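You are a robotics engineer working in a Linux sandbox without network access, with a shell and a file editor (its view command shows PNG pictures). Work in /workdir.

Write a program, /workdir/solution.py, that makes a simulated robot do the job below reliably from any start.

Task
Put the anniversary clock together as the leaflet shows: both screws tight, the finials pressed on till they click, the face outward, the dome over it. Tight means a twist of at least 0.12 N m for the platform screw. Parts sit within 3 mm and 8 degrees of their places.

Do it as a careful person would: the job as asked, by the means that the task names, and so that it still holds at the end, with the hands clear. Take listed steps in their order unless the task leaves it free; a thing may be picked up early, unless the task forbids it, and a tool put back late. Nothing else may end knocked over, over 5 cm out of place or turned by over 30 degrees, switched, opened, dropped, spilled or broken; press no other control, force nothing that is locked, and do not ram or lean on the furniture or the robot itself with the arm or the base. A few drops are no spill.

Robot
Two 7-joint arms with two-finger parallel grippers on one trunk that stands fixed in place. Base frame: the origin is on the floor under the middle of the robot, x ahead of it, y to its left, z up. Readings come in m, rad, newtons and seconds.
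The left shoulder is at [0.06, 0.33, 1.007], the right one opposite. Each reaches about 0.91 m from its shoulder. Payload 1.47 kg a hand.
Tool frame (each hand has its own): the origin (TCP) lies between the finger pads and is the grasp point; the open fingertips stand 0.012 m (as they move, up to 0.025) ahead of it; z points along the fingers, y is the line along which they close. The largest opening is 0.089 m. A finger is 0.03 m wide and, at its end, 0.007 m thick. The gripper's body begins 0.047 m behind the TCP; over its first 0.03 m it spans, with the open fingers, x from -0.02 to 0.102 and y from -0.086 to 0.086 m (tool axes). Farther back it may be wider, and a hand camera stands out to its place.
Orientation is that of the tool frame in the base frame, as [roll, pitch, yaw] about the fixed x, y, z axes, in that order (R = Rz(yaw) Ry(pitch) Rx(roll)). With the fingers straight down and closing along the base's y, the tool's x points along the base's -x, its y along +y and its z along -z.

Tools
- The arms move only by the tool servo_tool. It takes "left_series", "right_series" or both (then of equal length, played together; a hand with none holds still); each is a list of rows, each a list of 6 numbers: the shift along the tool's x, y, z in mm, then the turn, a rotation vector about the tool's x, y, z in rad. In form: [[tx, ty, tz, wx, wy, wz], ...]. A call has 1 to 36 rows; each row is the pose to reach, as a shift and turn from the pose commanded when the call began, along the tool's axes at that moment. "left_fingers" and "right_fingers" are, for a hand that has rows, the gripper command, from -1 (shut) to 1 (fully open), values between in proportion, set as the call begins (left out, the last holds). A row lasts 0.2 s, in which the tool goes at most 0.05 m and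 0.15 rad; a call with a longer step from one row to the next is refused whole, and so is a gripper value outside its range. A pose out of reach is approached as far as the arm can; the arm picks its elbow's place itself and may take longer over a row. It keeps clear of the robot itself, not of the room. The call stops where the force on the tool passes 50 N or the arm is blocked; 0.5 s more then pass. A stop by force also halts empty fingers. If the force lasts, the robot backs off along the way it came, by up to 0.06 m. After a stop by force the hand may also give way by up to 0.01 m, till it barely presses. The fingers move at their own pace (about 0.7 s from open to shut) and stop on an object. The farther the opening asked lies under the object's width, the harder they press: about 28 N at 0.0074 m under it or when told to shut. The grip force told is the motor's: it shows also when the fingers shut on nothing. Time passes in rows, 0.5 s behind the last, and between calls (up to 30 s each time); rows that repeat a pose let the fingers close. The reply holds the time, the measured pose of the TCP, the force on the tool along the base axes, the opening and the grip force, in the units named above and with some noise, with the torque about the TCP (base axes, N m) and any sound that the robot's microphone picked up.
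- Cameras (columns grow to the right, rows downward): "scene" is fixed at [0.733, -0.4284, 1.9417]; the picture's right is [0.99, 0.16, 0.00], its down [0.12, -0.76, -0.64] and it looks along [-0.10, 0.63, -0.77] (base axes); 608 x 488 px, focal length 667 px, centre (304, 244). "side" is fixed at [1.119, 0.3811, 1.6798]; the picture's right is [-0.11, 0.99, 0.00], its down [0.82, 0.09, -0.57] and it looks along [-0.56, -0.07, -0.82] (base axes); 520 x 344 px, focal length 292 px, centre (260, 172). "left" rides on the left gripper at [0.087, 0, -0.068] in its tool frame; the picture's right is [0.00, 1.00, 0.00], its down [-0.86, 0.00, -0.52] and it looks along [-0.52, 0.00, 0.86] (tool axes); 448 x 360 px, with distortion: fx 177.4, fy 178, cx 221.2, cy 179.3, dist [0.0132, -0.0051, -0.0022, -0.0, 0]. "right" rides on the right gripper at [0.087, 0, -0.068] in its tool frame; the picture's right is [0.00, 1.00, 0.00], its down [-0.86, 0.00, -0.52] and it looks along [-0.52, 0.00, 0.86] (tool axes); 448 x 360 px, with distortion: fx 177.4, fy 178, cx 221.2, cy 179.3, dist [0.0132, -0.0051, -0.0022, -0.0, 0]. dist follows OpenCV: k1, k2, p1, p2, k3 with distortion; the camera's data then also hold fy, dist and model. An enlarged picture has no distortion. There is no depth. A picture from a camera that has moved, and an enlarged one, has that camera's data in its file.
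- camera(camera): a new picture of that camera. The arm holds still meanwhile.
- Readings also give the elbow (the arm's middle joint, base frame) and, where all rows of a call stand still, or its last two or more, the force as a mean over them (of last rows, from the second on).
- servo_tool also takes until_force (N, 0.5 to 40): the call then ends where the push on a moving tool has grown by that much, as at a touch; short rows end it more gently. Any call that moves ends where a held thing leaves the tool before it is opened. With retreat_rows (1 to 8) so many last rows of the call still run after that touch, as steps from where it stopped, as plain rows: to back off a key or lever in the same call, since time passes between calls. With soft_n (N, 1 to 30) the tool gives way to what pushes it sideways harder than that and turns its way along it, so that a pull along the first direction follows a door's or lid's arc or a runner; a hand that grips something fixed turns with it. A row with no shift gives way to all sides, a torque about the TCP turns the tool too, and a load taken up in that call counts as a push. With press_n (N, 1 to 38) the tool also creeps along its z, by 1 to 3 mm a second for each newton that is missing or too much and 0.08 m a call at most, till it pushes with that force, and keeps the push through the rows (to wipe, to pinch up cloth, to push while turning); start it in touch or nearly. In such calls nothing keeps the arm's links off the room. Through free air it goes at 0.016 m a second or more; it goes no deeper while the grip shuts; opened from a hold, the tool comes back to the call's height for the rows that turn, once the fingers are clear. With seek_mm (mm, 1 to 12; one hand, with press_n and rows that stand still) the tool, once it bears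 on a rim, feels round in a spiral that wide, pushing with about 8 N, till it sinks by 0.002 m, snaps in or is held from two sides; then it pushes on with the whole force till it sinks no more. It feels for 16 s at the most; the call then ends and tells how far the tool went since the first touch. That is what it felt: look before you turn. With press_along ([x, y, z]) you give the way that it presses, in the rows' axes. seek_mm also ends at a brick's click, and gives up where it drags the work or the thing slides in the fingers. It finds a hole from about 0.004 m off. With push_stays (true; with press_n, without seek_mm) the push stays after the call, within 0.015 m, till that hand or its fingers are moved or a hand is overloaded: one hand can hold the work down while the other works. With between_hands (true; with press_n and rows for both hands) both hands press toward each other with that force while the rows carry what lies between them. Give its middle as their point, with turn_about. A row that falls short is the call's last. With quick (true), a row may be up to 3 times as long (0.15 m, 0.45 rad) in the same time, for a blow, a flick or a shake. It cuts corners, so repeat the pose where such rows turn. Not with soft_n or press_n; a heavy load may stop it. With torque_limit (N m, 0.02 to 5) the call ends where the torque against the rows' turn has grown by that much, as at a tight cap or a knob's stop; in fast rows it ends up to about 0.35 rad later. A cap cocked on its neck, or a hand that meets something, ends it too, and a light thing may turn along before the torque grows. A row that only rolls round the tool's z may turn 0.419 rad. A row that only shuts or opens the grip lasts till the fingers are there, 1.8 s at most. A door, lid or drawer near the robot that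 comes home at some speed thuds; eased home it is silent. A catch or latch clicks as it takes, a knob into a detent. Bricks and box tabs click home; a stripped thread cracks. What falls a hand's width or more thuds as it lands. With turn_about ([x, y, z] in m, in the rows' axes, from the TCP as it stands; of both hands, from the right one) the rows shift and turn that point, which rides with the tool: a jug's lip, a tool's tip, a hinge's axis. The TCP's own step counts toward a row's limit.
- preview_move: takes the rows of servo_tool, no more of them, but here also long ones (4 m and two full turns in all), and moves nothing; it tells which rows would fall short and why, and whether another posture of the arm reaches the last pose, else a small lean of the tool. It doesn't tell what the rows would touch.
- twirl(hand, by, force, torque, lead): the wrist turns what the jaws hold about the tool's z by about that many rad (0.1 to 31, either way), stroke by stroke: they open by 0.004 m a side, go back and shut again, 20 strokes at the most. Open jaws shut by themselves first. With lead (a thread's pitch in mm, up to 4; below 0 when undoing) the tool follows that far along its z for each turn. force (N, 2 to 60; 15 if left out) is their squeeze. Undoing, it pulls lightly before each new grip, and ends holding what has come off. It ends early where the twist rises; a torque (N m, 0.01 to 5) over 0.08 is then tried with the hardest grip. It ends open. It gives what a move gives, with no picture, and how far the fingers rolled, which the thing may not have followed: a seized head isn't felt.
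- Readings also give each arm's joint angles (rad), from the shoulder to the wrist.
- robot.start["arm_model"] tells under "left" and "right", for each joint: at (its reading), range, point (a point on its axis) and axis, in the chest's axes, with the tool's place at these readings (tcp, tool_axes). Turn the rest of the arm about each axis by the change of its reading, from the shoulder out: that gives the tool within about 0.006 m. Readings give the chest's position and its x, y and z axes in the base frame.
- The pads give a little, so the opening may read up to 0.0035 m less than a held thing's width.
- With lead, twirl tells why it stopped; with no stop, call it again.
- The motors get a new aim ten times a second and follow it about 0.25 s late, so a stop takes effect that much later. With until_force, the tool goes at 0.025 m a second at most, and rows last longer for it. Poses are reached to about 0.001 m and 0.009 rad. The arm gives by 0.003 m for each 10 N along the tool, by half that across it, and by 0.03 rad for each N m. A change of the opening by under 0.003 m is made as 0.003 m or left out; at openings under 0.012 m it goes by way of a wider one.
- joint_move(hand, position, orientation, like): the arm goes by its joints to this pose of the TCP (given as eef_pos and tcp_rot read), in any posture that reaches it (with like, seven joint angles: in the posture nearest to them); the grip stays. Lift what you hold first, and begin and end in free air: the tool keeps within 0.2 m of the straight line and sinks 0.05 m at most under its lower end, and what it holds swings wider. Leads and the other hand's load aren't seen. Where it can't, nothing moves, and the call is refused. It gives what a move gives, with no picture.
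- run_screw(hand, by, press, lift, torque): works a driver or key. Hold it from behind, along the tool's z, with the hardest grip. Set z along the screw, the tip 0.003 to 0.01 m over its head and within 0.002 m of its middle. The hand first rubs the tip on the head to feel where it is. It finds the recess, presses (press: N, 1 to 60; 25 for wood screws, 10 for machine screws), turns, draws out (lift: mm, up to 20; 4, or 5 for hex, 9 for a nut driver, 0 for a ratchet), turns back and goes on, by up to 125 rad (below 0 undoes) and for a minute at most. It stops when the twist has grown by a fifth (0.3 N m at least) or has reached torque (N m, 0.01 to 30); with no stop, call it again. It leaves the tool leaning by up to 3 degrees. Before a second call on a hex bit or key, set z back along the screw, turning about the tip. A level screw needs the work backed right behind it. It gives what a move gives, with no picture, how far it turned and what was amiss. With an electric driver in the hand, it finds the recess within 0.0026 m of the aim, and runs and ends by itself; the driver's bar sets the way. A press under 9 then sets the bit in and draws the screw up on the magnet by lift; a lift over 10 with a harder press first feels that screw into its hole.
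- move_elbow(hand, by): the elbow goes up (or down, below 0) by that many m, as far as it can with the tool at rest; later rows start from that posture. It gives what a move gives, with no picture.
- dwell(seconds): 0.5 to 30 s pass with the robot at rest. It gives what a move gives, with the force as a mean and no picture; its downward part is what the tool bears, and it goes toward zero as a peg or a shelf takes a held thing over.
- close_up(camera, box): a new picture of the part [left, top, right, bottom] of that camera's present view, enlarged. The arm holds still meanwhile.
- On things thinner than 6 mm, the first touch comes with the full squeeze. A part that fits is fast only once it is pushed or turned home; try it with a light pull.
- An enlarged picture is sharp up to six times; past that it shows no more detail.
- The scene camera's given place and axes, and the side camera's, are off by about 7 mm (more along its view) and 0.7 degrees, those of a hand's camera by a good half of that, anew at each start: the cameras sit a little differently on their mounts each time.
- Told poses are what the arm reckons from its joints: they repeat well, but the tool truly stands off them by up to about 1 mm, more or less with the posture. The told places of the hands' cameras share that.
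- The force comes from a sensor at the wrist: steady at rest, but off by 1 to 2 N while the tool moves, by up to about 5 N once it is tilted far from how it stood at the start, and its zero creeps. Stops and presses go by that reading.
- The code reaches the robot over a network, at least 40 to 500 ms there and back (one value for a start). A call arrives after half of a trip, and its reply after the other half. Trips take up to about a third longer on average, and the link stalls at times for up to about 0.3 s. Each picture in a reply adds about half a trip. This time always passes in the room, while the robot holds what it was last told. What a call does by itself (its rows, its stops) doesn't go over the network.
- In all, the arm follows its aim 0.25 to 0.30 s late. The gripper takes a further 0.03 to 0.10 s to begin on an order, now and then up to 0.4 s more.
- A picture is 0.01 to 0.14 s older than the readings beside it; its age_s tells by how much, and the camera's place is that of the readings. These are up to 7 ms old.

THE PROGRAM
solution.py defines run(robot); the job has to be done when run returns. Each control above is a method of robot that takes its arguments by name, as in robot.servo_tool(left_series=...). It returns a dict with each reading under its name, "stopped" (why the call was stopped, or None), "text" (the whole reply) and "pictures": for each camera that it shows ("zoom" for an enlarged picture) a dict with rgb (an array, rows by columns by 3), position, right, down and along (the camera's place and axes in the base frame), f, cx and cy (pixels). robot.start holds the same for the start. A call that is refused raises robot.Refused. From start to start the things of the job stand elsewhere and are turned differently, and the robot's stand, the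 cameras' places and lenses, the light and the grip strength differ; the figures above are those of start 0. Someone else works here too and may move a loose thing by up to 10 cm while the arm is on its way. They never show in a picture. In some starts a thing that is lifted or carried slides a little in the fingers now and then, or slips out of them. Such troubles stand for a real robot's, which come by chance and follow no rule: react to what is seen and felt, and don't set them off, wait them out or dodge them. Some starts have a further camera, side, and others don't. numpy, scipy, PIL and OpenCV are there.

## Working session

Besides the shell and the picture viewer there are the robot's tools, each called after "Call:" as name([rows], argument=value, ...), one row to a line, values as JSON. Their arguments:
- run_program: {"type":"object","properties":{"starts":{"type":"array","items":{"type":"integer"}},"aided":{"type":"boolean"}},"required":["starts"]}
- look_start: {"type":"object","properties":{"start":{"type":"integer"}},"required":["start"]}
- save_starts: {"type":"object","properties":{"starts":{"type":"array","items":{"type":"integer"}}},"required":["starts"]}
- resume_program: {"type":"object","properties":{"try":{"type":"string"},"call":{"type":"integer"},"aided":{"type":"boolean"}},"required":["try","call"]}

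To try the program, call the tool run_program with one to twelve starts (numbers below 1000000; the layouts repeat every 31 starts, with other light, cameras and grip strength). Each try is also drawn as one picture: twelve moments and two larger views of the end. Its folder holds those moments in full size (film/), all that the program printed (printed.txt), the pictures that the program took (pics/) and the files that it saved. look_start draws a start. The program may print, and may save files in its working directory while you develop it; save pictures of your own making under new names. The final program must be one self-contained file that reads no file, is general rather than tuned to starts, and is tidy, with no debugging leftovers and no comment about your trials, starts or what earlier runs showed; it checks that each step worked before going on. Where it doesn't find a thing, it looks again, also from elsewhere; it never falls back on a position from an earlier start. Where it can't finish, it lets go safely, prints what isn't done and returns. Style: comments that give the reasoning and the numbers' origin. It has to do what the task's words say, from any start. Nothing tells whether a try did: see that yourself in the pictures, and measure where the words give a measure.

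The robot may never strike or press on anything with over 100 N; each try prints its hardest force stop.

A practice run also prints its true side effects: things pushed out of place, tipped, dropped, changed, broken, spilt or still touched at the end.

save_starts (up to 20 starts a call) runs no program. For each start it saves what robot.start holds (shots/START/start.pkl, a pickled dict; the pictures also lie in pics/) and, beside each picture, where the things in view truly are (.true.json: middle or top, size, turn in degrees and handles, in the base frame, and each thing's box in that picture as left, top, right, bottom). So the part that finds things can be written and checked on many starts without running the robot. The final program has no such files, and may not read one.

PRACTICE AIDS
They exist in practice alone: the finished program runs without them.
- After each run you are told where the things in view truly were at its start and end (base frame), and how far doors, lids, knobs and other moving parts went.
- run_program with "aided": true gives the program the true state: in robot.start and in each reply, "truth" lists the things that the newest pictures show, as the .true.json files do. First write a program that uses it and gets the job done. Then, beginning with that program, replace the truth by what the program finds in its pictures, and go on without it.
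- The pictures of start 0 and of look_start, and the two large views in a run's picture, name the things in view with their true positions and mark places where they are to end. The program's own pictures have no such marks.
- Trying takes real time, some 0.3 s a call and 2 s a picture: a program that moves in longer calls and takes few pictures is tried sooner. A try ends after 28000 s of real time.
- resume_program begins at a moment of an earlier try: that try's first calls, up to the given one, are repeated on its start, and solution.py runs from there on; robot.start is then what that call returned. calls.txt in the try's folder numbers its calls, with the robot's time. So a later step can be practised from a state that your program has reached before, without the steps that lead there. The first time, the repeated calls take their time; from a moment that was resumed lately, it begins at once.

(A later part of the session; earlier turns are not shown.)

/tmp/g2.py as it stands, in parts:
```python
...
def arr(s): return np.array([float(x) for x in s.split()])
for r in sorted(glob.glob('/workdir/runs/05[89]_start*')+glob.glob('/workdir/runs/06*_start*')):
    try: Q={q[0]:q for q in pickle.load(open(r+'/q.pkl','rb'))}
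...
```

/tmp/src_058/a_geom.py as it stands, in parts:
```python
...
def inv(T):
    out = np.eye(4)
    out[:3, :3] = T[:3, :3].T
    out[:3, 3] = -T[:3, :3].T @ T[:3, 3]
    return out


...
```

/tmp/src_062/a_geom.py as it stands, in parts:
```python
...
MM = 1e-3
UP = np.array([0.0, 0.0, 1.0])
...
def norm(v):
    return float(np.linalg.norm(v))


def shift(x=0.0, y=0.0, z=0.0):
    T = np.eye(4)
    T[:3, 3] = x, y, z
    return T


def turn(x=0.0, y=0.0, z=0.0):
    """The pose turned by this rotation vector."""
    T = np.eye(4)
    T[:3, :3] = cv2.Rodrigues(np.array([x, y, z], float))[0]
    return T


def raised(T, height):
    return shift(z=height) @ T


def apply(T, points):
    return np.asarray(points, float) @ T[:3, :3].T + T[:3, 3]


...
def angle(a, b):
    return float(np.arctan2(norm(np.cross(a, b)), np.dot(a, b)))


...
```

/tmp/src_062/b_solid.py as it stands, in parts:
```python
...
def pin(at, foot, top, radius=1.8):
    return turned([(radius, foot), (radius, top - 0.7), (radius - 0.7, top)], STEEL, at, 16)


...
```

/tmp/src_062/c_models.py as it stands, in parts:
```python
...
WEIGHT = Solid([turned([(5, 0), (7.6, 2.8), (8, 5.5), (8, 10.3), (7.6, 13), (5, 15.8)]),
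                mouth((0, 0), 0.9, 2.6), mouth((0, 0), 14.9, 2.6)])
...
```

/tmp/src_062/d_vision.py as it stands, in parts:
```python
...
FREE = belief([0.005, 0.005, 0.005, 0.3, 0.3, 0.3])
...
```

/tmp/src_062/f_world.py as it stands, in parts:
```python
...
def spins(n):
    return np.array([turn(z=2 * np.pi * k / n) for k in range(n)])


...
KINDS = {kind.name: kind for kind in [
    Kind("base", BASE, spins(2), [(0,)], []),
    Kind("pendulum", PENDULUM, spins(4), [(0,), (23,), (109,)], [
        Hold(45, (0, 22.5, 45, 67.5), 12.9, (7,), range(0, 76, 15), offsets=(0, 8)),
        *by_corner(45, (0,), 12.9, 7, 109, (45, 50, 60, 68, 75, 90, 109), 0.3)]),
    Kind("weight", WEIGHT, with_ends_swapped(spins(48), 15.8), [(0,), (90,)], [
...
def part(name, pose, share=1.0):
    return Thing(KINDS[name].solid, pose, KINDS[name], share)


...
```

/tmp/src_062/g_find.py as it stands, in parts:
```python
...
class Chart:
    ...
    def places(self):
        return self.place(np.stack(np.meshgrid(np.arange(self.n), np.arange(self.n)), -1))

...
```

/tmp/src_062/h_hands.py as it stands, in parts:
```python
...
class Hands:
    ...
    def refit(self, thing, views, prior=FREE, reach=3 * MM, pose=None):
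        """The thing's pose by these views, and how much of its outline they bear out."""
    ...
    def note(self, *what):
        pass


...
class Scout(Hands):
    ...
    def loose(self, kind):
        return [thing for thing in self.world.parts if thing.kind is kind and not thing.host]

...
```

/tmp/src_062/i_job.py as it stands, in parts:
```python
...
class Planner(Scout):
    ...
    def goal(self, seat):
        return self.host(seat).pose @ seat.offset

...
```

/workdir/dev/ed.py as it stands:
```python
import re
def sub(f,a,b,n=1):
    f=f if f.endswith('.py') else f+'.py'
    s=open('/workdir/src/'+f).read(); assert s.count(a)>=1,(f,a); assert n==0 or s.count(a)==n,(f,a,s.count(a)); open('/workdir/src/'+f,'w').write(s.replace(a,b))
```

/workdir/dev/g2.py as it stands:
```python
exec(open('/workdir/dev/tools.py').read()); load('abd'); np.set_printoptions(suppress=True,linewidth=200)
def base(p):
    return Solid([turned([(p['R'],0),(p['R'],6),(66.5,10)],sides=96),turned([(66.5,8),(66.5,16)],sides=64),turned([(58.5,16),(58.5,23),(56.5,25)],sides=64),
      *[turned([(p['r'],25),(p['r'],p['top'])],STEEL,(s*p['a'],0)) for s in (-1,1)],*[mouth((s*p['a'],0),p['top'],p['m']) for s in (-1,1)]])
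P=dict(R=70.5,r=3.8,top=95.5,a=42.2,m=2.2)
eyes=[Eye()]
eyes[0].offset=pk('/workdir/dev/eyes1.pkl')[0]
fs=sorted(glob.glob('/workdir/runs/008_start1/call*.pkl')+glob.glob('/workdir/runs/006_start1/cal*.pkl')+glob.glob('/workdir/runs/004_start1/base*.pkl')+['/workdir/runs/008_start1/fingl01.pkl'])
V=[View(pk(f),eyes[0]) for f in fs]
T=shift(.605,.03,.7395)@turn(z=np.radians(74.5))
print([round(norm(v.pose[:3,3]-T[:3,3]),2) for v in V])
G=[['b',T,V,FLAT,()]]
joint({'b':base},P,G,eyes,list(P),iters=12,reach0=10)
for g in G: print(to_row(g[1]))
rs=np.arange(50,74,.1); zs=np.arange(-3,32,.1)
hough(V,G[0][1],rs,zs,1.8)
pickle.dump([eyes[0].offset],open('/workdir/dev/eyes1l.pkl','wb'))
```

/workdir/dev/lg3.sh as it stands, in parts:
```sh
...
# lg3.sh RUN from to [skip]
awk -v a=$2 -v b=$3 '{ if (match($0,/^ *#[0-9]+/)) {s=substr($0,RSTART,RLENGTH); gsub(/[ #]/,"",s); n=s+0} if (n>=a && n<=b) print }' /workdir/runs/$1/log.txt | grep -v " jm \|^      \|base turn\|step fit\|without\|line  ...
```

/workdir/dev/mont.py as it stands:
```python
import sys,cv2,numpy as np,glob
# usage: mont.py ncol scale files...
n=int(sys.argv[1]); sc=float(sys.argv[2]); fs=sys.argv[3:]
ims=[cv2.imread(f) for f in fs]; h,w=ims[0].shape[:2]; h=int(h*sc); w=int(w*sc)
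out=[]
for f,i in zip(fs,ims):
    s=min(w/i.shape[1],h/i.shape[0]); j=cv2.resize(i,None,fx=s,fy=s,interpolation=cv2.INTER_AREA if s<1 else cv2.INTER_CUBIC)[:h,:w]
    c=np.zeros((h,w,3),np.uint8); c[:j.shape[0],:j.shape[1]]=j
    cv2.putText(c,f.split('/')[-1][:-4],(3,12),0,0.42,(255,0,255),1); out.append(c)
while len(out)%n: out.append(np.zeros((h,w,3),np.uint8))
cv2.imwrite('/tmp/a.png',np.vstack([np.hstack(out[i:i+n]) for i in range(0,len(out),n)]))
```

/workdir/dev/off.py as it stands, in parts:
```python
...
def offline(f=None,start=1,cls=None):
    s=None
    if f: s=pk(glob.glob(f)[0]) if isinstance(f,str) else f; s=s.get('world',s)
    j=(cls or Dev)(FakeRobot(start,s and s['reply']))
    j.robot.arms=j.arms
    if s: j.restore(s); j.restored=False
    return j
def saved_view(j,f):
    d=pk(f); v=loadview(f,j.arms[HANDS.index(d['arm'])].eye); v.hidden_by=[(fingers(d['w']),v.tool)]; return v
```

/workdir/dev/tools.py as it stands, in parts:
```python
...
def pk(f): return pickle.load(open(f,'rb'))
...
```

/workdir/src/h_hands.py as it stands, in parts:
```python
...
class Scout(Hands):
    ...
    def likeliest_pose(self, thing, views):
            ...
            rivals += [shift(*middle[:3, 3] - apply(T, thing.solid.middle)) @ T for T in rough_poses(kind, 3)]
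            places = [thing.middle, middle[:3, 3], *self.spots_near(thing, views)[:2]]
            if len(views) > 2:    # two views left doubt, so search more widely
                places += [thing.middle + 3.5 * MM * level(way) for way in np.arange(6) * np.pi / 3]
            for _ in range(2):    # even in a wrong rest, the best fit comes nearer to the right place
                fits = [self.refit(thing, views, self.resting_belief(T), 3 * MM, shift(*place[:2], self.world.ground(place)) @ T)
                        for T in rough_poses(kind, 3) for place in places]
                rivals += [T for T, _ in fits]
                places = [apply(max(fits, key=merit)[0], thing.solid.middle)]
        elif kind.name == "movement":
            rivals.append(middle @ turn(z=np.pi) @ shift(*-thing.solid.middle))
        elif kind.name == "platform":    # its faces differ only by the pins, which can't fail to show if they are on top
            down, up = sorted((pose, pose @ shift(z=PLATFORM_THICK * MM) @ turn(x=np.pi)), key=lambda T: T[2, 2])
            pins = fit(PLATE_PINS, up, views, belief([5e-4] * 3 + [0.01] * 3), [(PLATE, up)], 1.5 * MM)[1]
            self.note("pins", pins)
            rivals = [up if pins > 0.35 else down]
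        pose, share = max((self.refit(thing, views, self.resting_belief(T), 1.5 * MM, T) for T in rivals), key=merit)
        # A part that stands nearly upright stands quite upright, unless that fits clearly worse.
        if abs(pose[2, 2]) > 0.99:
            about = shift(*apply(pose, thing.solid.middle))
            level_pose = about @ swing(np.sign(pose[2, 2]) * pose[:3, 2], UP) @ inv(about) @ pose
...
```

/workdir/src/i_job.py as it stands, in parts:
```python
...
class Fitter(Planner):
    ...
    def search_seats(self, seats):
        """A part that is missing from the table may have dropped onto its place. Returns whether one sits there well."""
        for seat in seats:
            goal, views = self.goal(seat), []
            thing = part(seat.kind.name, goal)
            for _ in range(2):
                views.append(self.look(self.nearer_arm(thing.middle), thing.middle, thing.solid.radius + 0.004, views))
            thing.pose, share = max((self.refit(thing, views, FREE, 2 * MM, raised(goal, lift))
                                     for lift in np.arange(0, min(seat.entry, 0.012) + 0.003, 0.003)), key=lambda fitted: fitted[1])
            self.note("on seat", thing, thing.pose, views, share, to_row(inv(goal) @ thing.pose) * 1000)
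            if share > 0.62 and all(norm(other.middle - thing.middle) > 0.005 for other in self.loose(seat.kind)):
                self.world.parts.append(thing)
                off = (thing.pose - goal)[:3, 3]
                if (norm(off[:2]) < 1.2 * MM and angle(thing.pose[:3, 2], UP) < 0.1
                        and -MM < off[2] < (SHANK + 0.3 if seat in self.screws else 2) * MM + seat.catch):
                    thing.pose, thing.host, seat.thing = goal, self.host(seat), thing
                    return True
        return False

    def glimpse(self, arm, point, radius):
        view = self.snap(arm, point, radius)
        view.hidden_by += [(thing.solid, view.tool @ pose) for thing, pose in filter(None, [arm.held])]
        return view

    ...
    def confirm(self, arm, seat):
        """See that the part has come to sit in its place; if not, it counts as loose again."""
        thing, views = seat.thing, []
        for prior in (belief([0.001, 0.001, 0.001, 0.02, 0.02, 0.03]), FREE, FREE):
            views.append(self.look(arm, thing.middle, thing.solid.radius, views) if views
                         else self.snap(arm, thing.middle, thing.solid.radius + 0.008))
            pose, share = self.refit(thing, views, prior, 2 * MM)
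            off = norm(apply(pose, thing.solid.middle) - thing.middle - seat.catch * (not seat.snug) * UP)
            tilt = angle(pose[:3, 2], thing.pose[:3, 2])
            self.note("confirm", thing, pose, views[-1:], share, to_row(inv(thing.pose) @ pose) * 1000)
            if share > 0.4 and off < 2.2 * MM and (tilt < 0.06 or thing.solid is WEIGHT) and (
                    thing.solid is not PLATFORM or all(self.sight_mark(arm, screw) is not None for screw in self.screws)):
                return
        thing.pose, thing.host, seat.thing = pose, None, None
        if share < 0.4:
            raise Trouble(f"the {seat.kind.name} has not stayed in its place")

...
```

View /workdir/runs/062_start39/film.png

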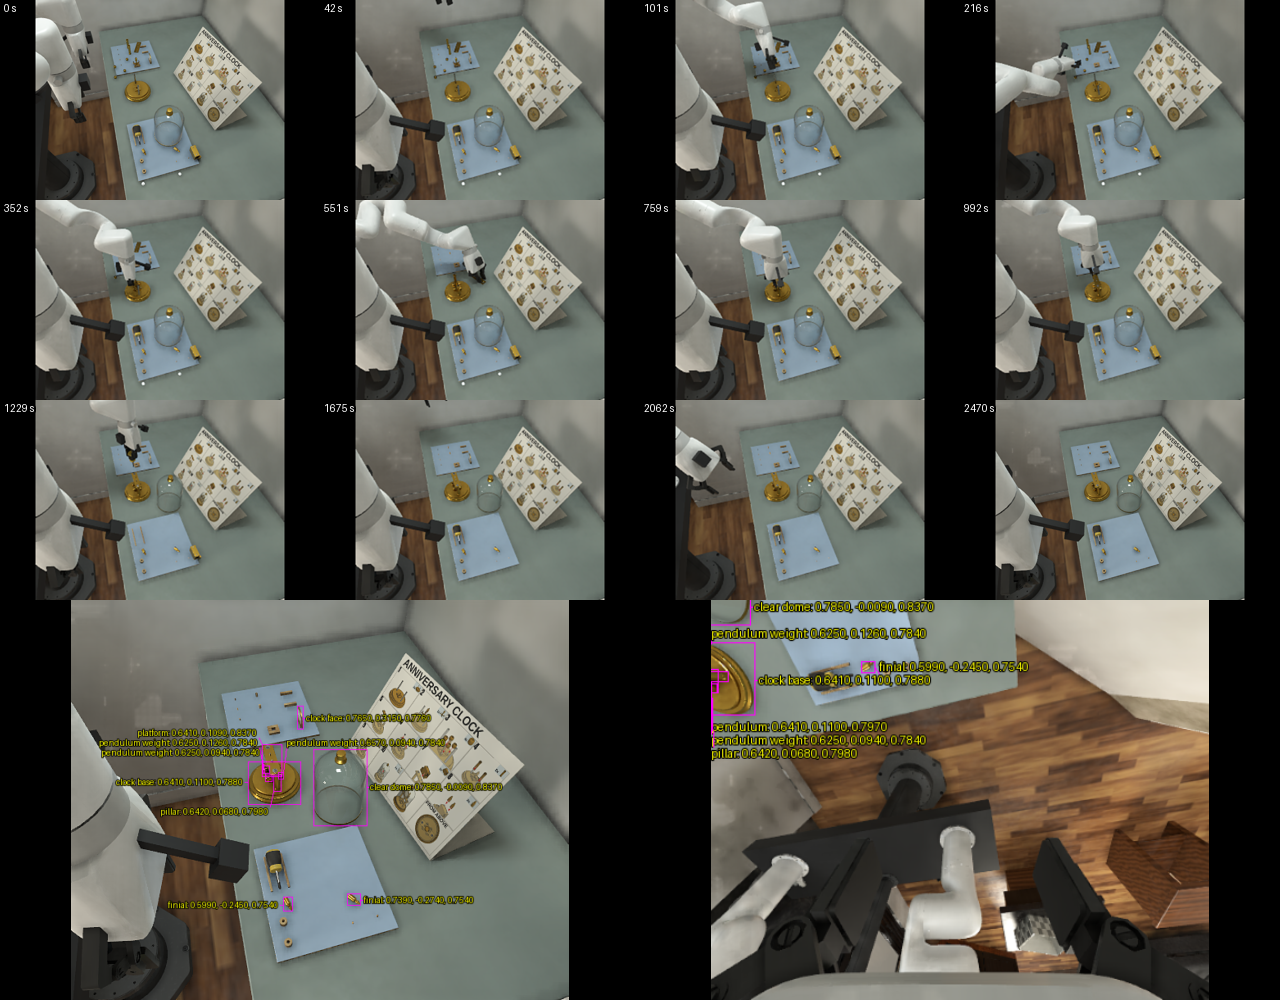

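```bash
cd /workdir; export OMP_NUM_THREADS=1 OPENBLAS_NUM_THREADS=1; sed -n '/^def belief/,$p' src/d_vision.py | head -60; sed -n '/    def refit/,/    def pick/p' src/h_hands.py; sed -n 50,60p src/d_vision.py; grep -n "def rough_poses" -A12 src/g_find.py; python dev/mont.py 2 0.8 runs/062_start40/n0251_examine_weight0.jpg runs/062_start40/n0251_examine_weight1.jpg
```

```text
def belief(doubt, axes=np.eye(4)):
    """Inverse covariance of a solid's pose, from doubts (m, rad) in axes that are given in the solid's frame."""
    R, p = axes[:3, :3].T, axes[:3, 3]
    A = np.block([[R, R @ np.cross(np.eye(3), p).T], [np.zeros((3, 3)), R]]) / np.asarray(doubt)[:, None]
    return A.T @ A


FREE = belief([0.005, 0.005, 0.005, 0.3, 0.3, 0.3])
FLAT = belief([0.005, 0.005, 0.005, 1e-3, 1e-3, 0.3])


def weighed_edges(view, T, solid, border, reach, progress):
    """Edge equations of one view, looking less far for edges as the fit goes on.

    All points of a view err together by about 0.06 mm or 0.2 pixels, however many there are.
    """
    scale = pixels_per_metre(view, apply(T, solid.middle))
    far = max(reach * scale, 3)
    span = int(min(far * (3 / far) ** progress, 40))
    offset, weight, by_pose, by_eye = edge_equations(view, T, border, span)
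    found = (np.abs(offset) < max(1.5, 0.25 * MM * scale)) & (weight > 0.15)
    weight = weight / (1 + (offset / (0.3 * span)) ** 2) * 2 / (max(len(weight), 40) * max(0.2, 6e-5 * scale) ** 2)
    return offset, weight, by_pose, by_eye, found


def fit(solid, T, views, prior=FREE, others=(), reach=3 * MM, rounds=4, spacing=5):
    """Move a solid from T till its outline lies on the edges in the views.

    Returns the pose, and the share of the outline that has an edge under it.
    """
    guess, share = T, 0.0
    for k in range(rounds):
        borders = [(v, outline(v, solid, T, others, spacing)) for v in views]
        borders = [(v, b) for v, b in borders if len(b[0]) > 3]
        if not borders:
            return T, 0.0
        for _ in range(3):
            H, g, hits = prior.copy(), -prior @ to_row(inv(guess) @ T), []
            for view, border in borders:
                offset, weight, J, _, found = weighed_edges(view, T, solid, border, reach, k / max(rounds - 1, 1))
                H += J.T @ (J * weight[:, None])
                g += J.T @ (weight * offset)
                hits.append(found)
            T = T @ from_row(np.linalg.solve(H, g))
            share = float(np.concatenate(hits).mean())
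    return T, share


def dial_shows(view, T, others):
    """From 1 if the side of the face in view has the colour that it should have at this pose, to -1 if it has the other's."""
    facing = unit(view.pose[:3, 3] - apply(T, FACE.middle)) @ -T[:3, 1]
    disc = [(x, -1.5 * np.sign(facing), 27 + z) for x in range(-14, 15, 2) for z in range(-14, 15, 2)]
    pixels = view.project(apply(T, np.array(disc) * MM))
    piece = first_hits(view, pixels, [(FACE, T), *others, *view.hidden_by])[0]
    pixels = pixels[view.inside(pixels) & (piece >= 0) & (piece < len(FACE.pieces))].astype(int)
    # Yellowness is about 0 on the white dial and 0.4 on brass.
    whiteness = np.clip((0.2 - view.tones[pixels[:, 1], pixels[:, 0], 0]) / 0.12, -1, 1)
    return facing * whiteness.sum() / len(disc)


    def refit(self, thing, views, prior=FREE, reach=3 * MM, pose=None):
        """The thing's pose by these views, and how much of its outline they bear out."""
        others = self.world.near(thing.middle, thing.solid.radius + 0.06, [thing] + [a.held[0] for a in self.arms if a.held])
        guess = thing.pose if pose is None else pose
        pose, share = fit(thing.solid, guess, views, prior, others, reach)
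        if thing.solid is DOME:    # from above, its thin ring is seen edge-on and hardly shows
            share = max(share, fit(KNOB, pose, views, belief([3e-4] * 3 + [1e-3] * 3), others, MM)[1])
        if thing.solid is FACE and sum(dial_shows(view, pose, others) for view in views) < -0.08:
            share = 0.0
        if thing.kind.round:    # its spin doesn't show, and must not wander
            pose = pose @ turn(z=-to_row(inv(guess) @ pose)[5])
        return pose, share

    # ------------------------------------------------------------ picking up and putting down

    def pick(self, plan, views):
    depth, stuff = [np.full(len(rays), 1e3)], [NOTHING]
    for solid, T in placed:
        local_origin, local_rays = apply(inv(T), origin), rays @ T[:3, :3]
        # A countersunk mouth lies a little inside its piece, and still shows.
        depth += [p.entry(local_origin, local_rays) - 2 * MM * (p.stuff == HOLE) for p in solid.pieces]
        stuff += [p.stuff for p in solid.pieces]
    nearest = np.argmin(depth, axis=0)
    return nearest - 1, np.array(stuff)[nearest], np.min(depth, axis=0)


def outline(view, solid, T, others, spacing):
88:def rough_poses(kind, steps=1):
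89-    """The ways in which a part may be met with, so many times 15 degrees apart."""
90-    rests = list(kind.rests) + {
91-        "face": [np.eye(4)],    # in its holder
92-        "platform": [raised(kind.rests[0], 0.0095), kind.resting(10), kind.resting(20, 90)]}.get(kind.name, [])
93-    return [yaw @ rest for rest in rests for yaw in ROUND[:1 if kind.round and abs(rest[2, 2]) > 0.999 else None:steps]]
94-
95-
96-class Search:
97-    """Views laid onto one chart of the table, in which parts are told by their silhouettes.
98-
99-    What stands out from the ground is its redness, (r - g) / (r + g). Counted from the green table's,
100-    it is -0.02 on the boards, 0.035 on steel and paper and over 0.07 on brass and wood.
```

View /tmp/a.png

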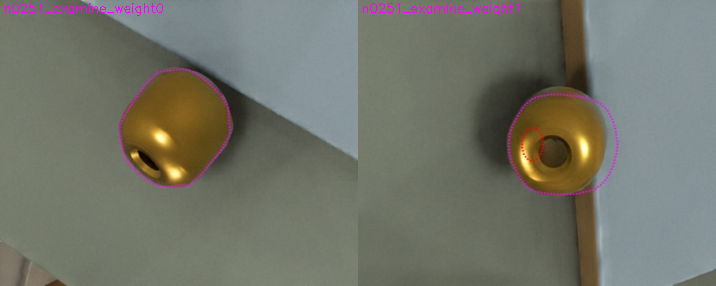

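```bash
cd /workdir; export OMP_NUM_THREADS=1 OPENBLAS_NUM_THREADS=1; cat > /tmp/c7.py <<'EOF'
exec(open('/workdir/dev/off.py').read())
R='/workdir/runs/062_start40/'
def case(fs,lay=9):
    j=offline(R+fs[0]+'.pkl',lay); V=[saved_view(j,R+f+'.pkl') for f in fs]; d=pk(R+fs[0]+'.pkl'); return j,V,d
tilt=lambda T:np.degrees(angle(T[:3,2],UP))
def show(j,th,V,T,name):
    for k,v in enumerate(V): cv2.imwrite('/tmp/%s%d.jpg'%(name,k),overlay2(v,[(th.solid,T)]))
j,V,d=case(['n0251_examine_weight0','n0251_examine_weight1'])
th=min(j.loose(KINDS['weight']),key=lambda t:norm(t.middle-apply(d['T'],WEIGHT.middle))); print(th.middle*1000,tilt(th.pose))
m=apply(d['T'],WEIGHT.middle); t0=time.time()
fits=[j.refit(th,V,FREE,3*MM,shift(*m)@yaw@turn(y=t)@shift(*-WEIGHT.middle)) for t in (.5,1.0) for yaw in spins(6)]
print(time.time()-t0)
for T,s in sorted(fits,key=lambda f:-f[1])[:5]: print('%.2f'%s,apply(T,WEIGHT.middle)*1000,T[:3,2],tilt(T))
show(j,th,V,max(fits,key=lambda f:f[1])[0],'e')
for fs in (['n0474_onseat_weight0','n0474_onseat_weight1'],['n0277_confirm_weight0'],['n0277_confirm_weight0','n0282_confirm_weight0']):
    j,V,d=case(fs); seat=min([q for q in j.seats if q.kind.name=='weight'],key=lambda q:norm(j.goal(q)[:2,3]-d['T'][:2,3])); goal=j.goal(seat)
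    th=seat.thing or part('weight',goal); top=raised(goal,seat.entry)
    for name,gs in (('lifts',[raised(goal,l) for l in np.arange(0,.015,.003)]),('cocked',[top@yaw@turn(y=.25)@shift(z=l-seat.entry) for l in (.007,.01) for yaw in spins(4)])):
        fits=[j.refit(th,V,FREE,2*MM,T) for T in gs]; T,s=max(fits,key=lambda f:f[1]); print(fs[-1],name,'%.2f'%s,(T-goal)[:3,3]*1000,tilt(T))
    if 'onseat' in fs[0]: show(j,th,V,T,'s')
EOF
python /tmp/c7.py; python dev/mont.py 4 0.7 /tmp/e0.jpg /tmp/e1.jpg /tmp/s0.jpg /tmp/s1.jpg
```

```text
[538.5  292.   749.05] 90.17005293187071
0.35370540618896484
0.85 [540.75 291.72 751.96] [-0.64  0.06  0.76] 40.16537378942814
0.83 [540.79 291.7  751.99] [-0.66  0.07  0.75] 41.61766095182894
0.75 [540.66 291.74 751.74] [-0.57  0.01  0.82] 34.90895733129308
0.53 [540.6  291.95 751.12] [-0.38 -0.17  0.91] 24.58765163032355
0.49 [540.39 291.28 751.89] [-0.37  0.31  0.88] 28.86862990693701
n0474_onseat_weight1 lifts 0.47 [-1.67 -1.45  9.05] 6.146987428022432
n0474_onseat_weight1 cocked 0.67 [-0.57  0.15  9.28] 17.650826337485974
n0277_confirm_weight0 lifts 0.89 [-0.59 -4.67 10.58] 6.201162737382792
n0277_confirm_weight0 cocked 0.91 [-0.48 -4.74 10.6 ] 7.1285443546488745
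n0282_confirm_weight0 lifts 0.71 [-0.72 -0.52  9.3 ] 14.835869339088271
n0282_confirm_weight0 cocked 0.72 [-0.85 -0.19  9.72] 18.02440125365352
```

View /tmp/a.png

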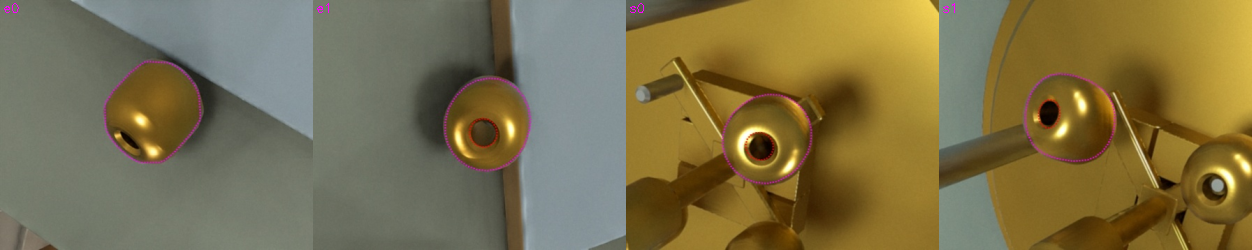

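```bash
cd /workdir; export OMP_NUM_THREADS=1 OPENBLAS_NUM_THREADS=1; cat > /tmp/e6.py <<'EOF'
exec(open('/workdir/dev/ed.py').read())
sub('h_hands','''                places = [apply(max(fits, key=merit)[0], thing.solid.middle)]
''','''                places = [apply(max(fits, key=merit)[0], thing.solid.middle)]
            if kind.name == "weight" and max(map(merit, fits)) < 0.8:    # it may lean on something; only its hole tells how
                leaning = [shift(*places[0]) @ yaw @ turn(y=tilt) @ shift(*-WEIGHT.middle) for tilt in (0.5, 1) for yaw in spins(6)]
                rivals += [self.refit(thing, views, pose=T)[0] for T in leaning]
''')
sub('i_job','''            thing.pose, share = max((self.refit(thing, views, FREE, 2 * MM, raised(goal, lift))
                                     for lift in np.arange(0, min(seat.entry, 0.012) + 0.003, 0.003)), key=lambda fitted: fitted[1])
''','''            thing.pose, share = self.fit_on_seat(thing, seat, views)
''')
sub('i_job','''    def glimpse(self, arm, point, radius):''','''    def fit_on_seat(self, thing, seat, views):
        """A part may have stuck on its way down, and a short one may hang cocked from the end of its pin."""
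        cocks = [np.eye(4)] + [yaw @ turn(y=0.25) @ inv(yaw) for yaw in spins(4) if thing.solid.radius < 0.02]
        guesses = [raised(thing.pose, seat.entry) @ cock @ shift(z=lift - seat.entry)
                   for lift in np.arange(0, min(seat.entry, 0.012) + 0.003, 0.003) for cock in cocks]
        return max((self.refit(thing, views, FREE, 2 * MM, T) for T in guesses), key=lambda fitted: fitted[1])

    def glimpse(self, arm, point, radius):''')
sub('i_job','''        thing.pose, thing.host, seat.thing = pose, None, None
        if share < 0.4:
''','''        thing.pose, share = self.fit_on_seat(thing, seat, views)
        self.note("over seat", thing, thing.pose, views, share, (thing.pose - self.goal(seat))[:3, 3] * 1000)
        thing.host = seat.thing = None
        if share < 0.5:
''')
EOF
python /tmp/e6.py; sed -i 's/05\[89\]_start\*/062_start*/; s/+glob.glob(.\/workdir\/runs\/06\*_start\*.)//' /tmp/g2.py; python /tmp/g2.py | grep lo | sed 's/  */ /g; s/\[ /[/g' | cut -c1-200; grep -h "met too" runs/062*/log.txt
```

```text
062_32 ih[0.1 -0.2 -5.1] sh0.85 l lean90 lo[0.2 -0.4 2.3] cf0.91
062_32 ih[0.2 0.2 -5.1] sh0.93 r lean90 lo[-0.1 0.1 5.8] lo[0.2 0.1 5.7] so[0.2 0.4 1.7] F[-0.9 -0.7 7.2] cf0.95
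062_47 ih[0.2 0.3 -4.7] sh0.89 r lean90 lo[-0.1 0.3 2. ] cf0.94
062_47 ih[0.1 -0.2 -4.4] sh0.91 r lean91 lo[0.1 0.2 2.1] cf0.92
062_48 ih[-0.1 -0. 1. ] sh0.46 r lean90 lo[-0.2 -0. 6.5] lo[0.3 -0. 5.8] so[-2.9 1.3 2.2] F[4. -0.3 6.4]
062_48 ih[-0.1 -0.1 -0.9] sh0.41 r lean90 lo[0.7 -0.2 7.4] lo[0.4 0.1 7.3] so[0.3 0.1 6.9] F[4. 0.3 7. ]
062_48 ih[0.2 0.3 -3.9] sh0.51 r lean90 lo[0.6 -0.3 7.5] lo[0.3 -0.1 7.4] so[-1.4 -1.6 -1. ] F[2.2 1.1 8.1] cf0.10
062_48 ih[0.1 0.1 -2.5] sh0.61 r lean91 lo[0.6 -0.1 2.2] cf0.74
062_48 ih[0.2 0.1 -6.8] sh0.91 r lean91 lo[-0.5 0.5 5.5] lo[0.1 -0.1 2. ] cf0.92
062_50 ih[0.1 0.3 -1.3] sh0.63 r lean90 lo[0.3 -0.2 2.1] cf0.70
062_50 ih[-0.1 -0.6 -5.7] sh0.91 l lean91 lo[-0.2 0.6 6.2] lo[0.3 0.1 5.4] so[-0.6 -0.5 1.1] F[-0.6 3.3 7.6] cf0.92
062_68 ih[-0. -0. 0.4] sh0.63 r lean90 lo[-0.1 0.1 5.1] lo[0.6 -0.1 2.1] cf0.75
062_68 ih[0.1 -0.1 -3.7] sh0.91 l lean90 lo[-0.1 0.2 2.1] cf0.91
062_72 ih[-0.1 -1. -0.6] sh0.63 r lean-30 lo[-0.3 -0.3 7.6] lo[-0.5 -0.6 7.7] lo[-0.1 -0.2 4.7] lo[-0.3 0.7 0.1] cf0.71
062_72 ih[0. -0.7 -5.6] sh0.96 r lean90 lo[0.3 0.1 7.6] lo[0.7 0.2 7.2] so[-1.4 -0.9 1.7] F[-1. -1.8 1.8] cf0.79
#1104 t=1468 met too soon [ 1.45 -3.11  1.52]
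```

```bash
cd /workdir; for s in 48 47 50 72; do echo == $s; grep -v " jm \|^      \|line up" runs/062_start$s/log.txt | grep -B4 "TROUBLE" | sed 's/  */ /g; s/ t=[0-9]*//' | cut -c1-210; done
```

```text
== 48
#537 examine screw [542.8 -99.7 743.6] tilt 180.0 0.7873
#537 plan screw left 1.2876 left 5.4562 staged [ -12.12 0. 21.04 0. -959.93 0. ]
#541 last look screw [542.8 -99.8 743.6] tilt 180.0 0.8571 1.0
#544 grip screw 0.0047 0.0096 [ 0.19 0.09 0. 3.03 -1.92 -1.76]
TROUBLE the fingers closed to 9.6 mm on the screw ['work', 'bring', 'take', 'pick', 'grasp']
--
 #1191 servo_tool heard thud stopped None
#1194 confirm finial [641.6 73.1 887.3] tilt 0.1 0.102 [-0.04 -0.43 0.06 -0.81 -0.46 0. ]
#1199 confirm finial [639.4 72.6 887.9] tilt 8.1 0.0698 [ -0.45 -1.43 0.82 18.72 141.04 0.02]
#1203 confirm finial [641.5 74.1 886.2] tilt 5.2 0.112 [ -0.02 -0. -1.02 74.6 -47.87 -0.01]
TROUBLE the finial has not stayed in its place ['work', 'bring', 'insert', 'confirm']
== 47
#285 in hand weight [689.7 56.1 807. ] tilt 7.8 0.8351 [ -0.88 0.04 1.09 0.18 134.29 -0.01]
#287 host base [671.4 71.5 787.7] tilt 0.1 0.8942 [-0. -0.11 -0.04 0.04 -0.05 -0.94]
#289 host pendulum [671.6 71. 796.9] tilt 0.1 0.92 [-0.04 0.23 0.02 -0.13 0.1 12.82]
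 #290 SHORT left pos [0.7035, 0.0619, 0.8247] rot [-3.14, 0.114, 0.206] q [0.365, 1.272, 0.038, 0.422, 0.024, 1.543, 0.581] elbow [0.3349, 0.2227, 1.0431] rows 4 [ 3.94 -1.53 9.81 0. -0.13 -0.01] from [0.7021, 
TROUBLE the left arm stopped: left hand out of reach, approached as far as the arm can ['work', 'bring', 'insert', 'line_up', 'move']
== 50
#197 step fit the weight (3 to go)
#197 plan weight right 0.7889 left 1.0029 direct [ -11.5 0. 28.89 -0. -3141.59 -0. ]
#206 examine weight [576.2 284.9 756.1] tilt 0.0 0.0
#210 examine weight [576.2 284.9 756.1] tilt 0.0 0.0
TROUBLE the weight is not where it was ['work', 'bring', 'take', 'examine']
--
#452 examine pillar [659.2 480.2 780.6] tilt 0.0 0.6589
#452 plan pillar left 1.3157 left 1.4838 direct [ -29. 0. 53.12 0. 2617.99 0. ]
#456 last look pillar [659.1 479.9 781.1] tilt 0.0 0.6667 0.7009
#459 grip pillar 0.0152 0.0152 [ 0.62 -0. -0.02 -0.45 0.3 0.07]
TROUBLE the pillar does not sit in the fingers as it was taken ['work', 'bring', 'insert', 'in_hand']
== 72
#385 pins 0.0968
#385 examine platform [685.8 339.6 746.4] tilt 180.0 -0.6126
#390 pins 0.08
#390 examine platform [685.1 338.1 754.4] tilt 144.0 -0.2729
TROUBLE the platform is not where it was ['work', 'bring', 'take', 'examine']
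```

```bash
cd /workdir; ls; wc -l src/*.py; ls runs | tail -12; diff -rq src /tmp/src_062
```

```text
dev
pics
runs
shots
solution.py
src
start0
    94 src/a_geom.py
    87 src/b_solid.py
   198 src/c_models.py
   246 src/d_vision.py
   229 src/e_arm.py
   516 src/f_world.py
   293 src/g_find.py
   621 src/h_hands.py
   819 src/i_job.py
  3103 total
061_start37
061_start41
061_start49
061_start50
062_start32
062_start39
062_start40
062_start47
062_start48
062_start50
062_start68
062_start72
Files src/h_hands.py and /tmp/src_062/h_hands.py differ
Files src/i_job.py and /tmp/src_062/i_job.py differ
```

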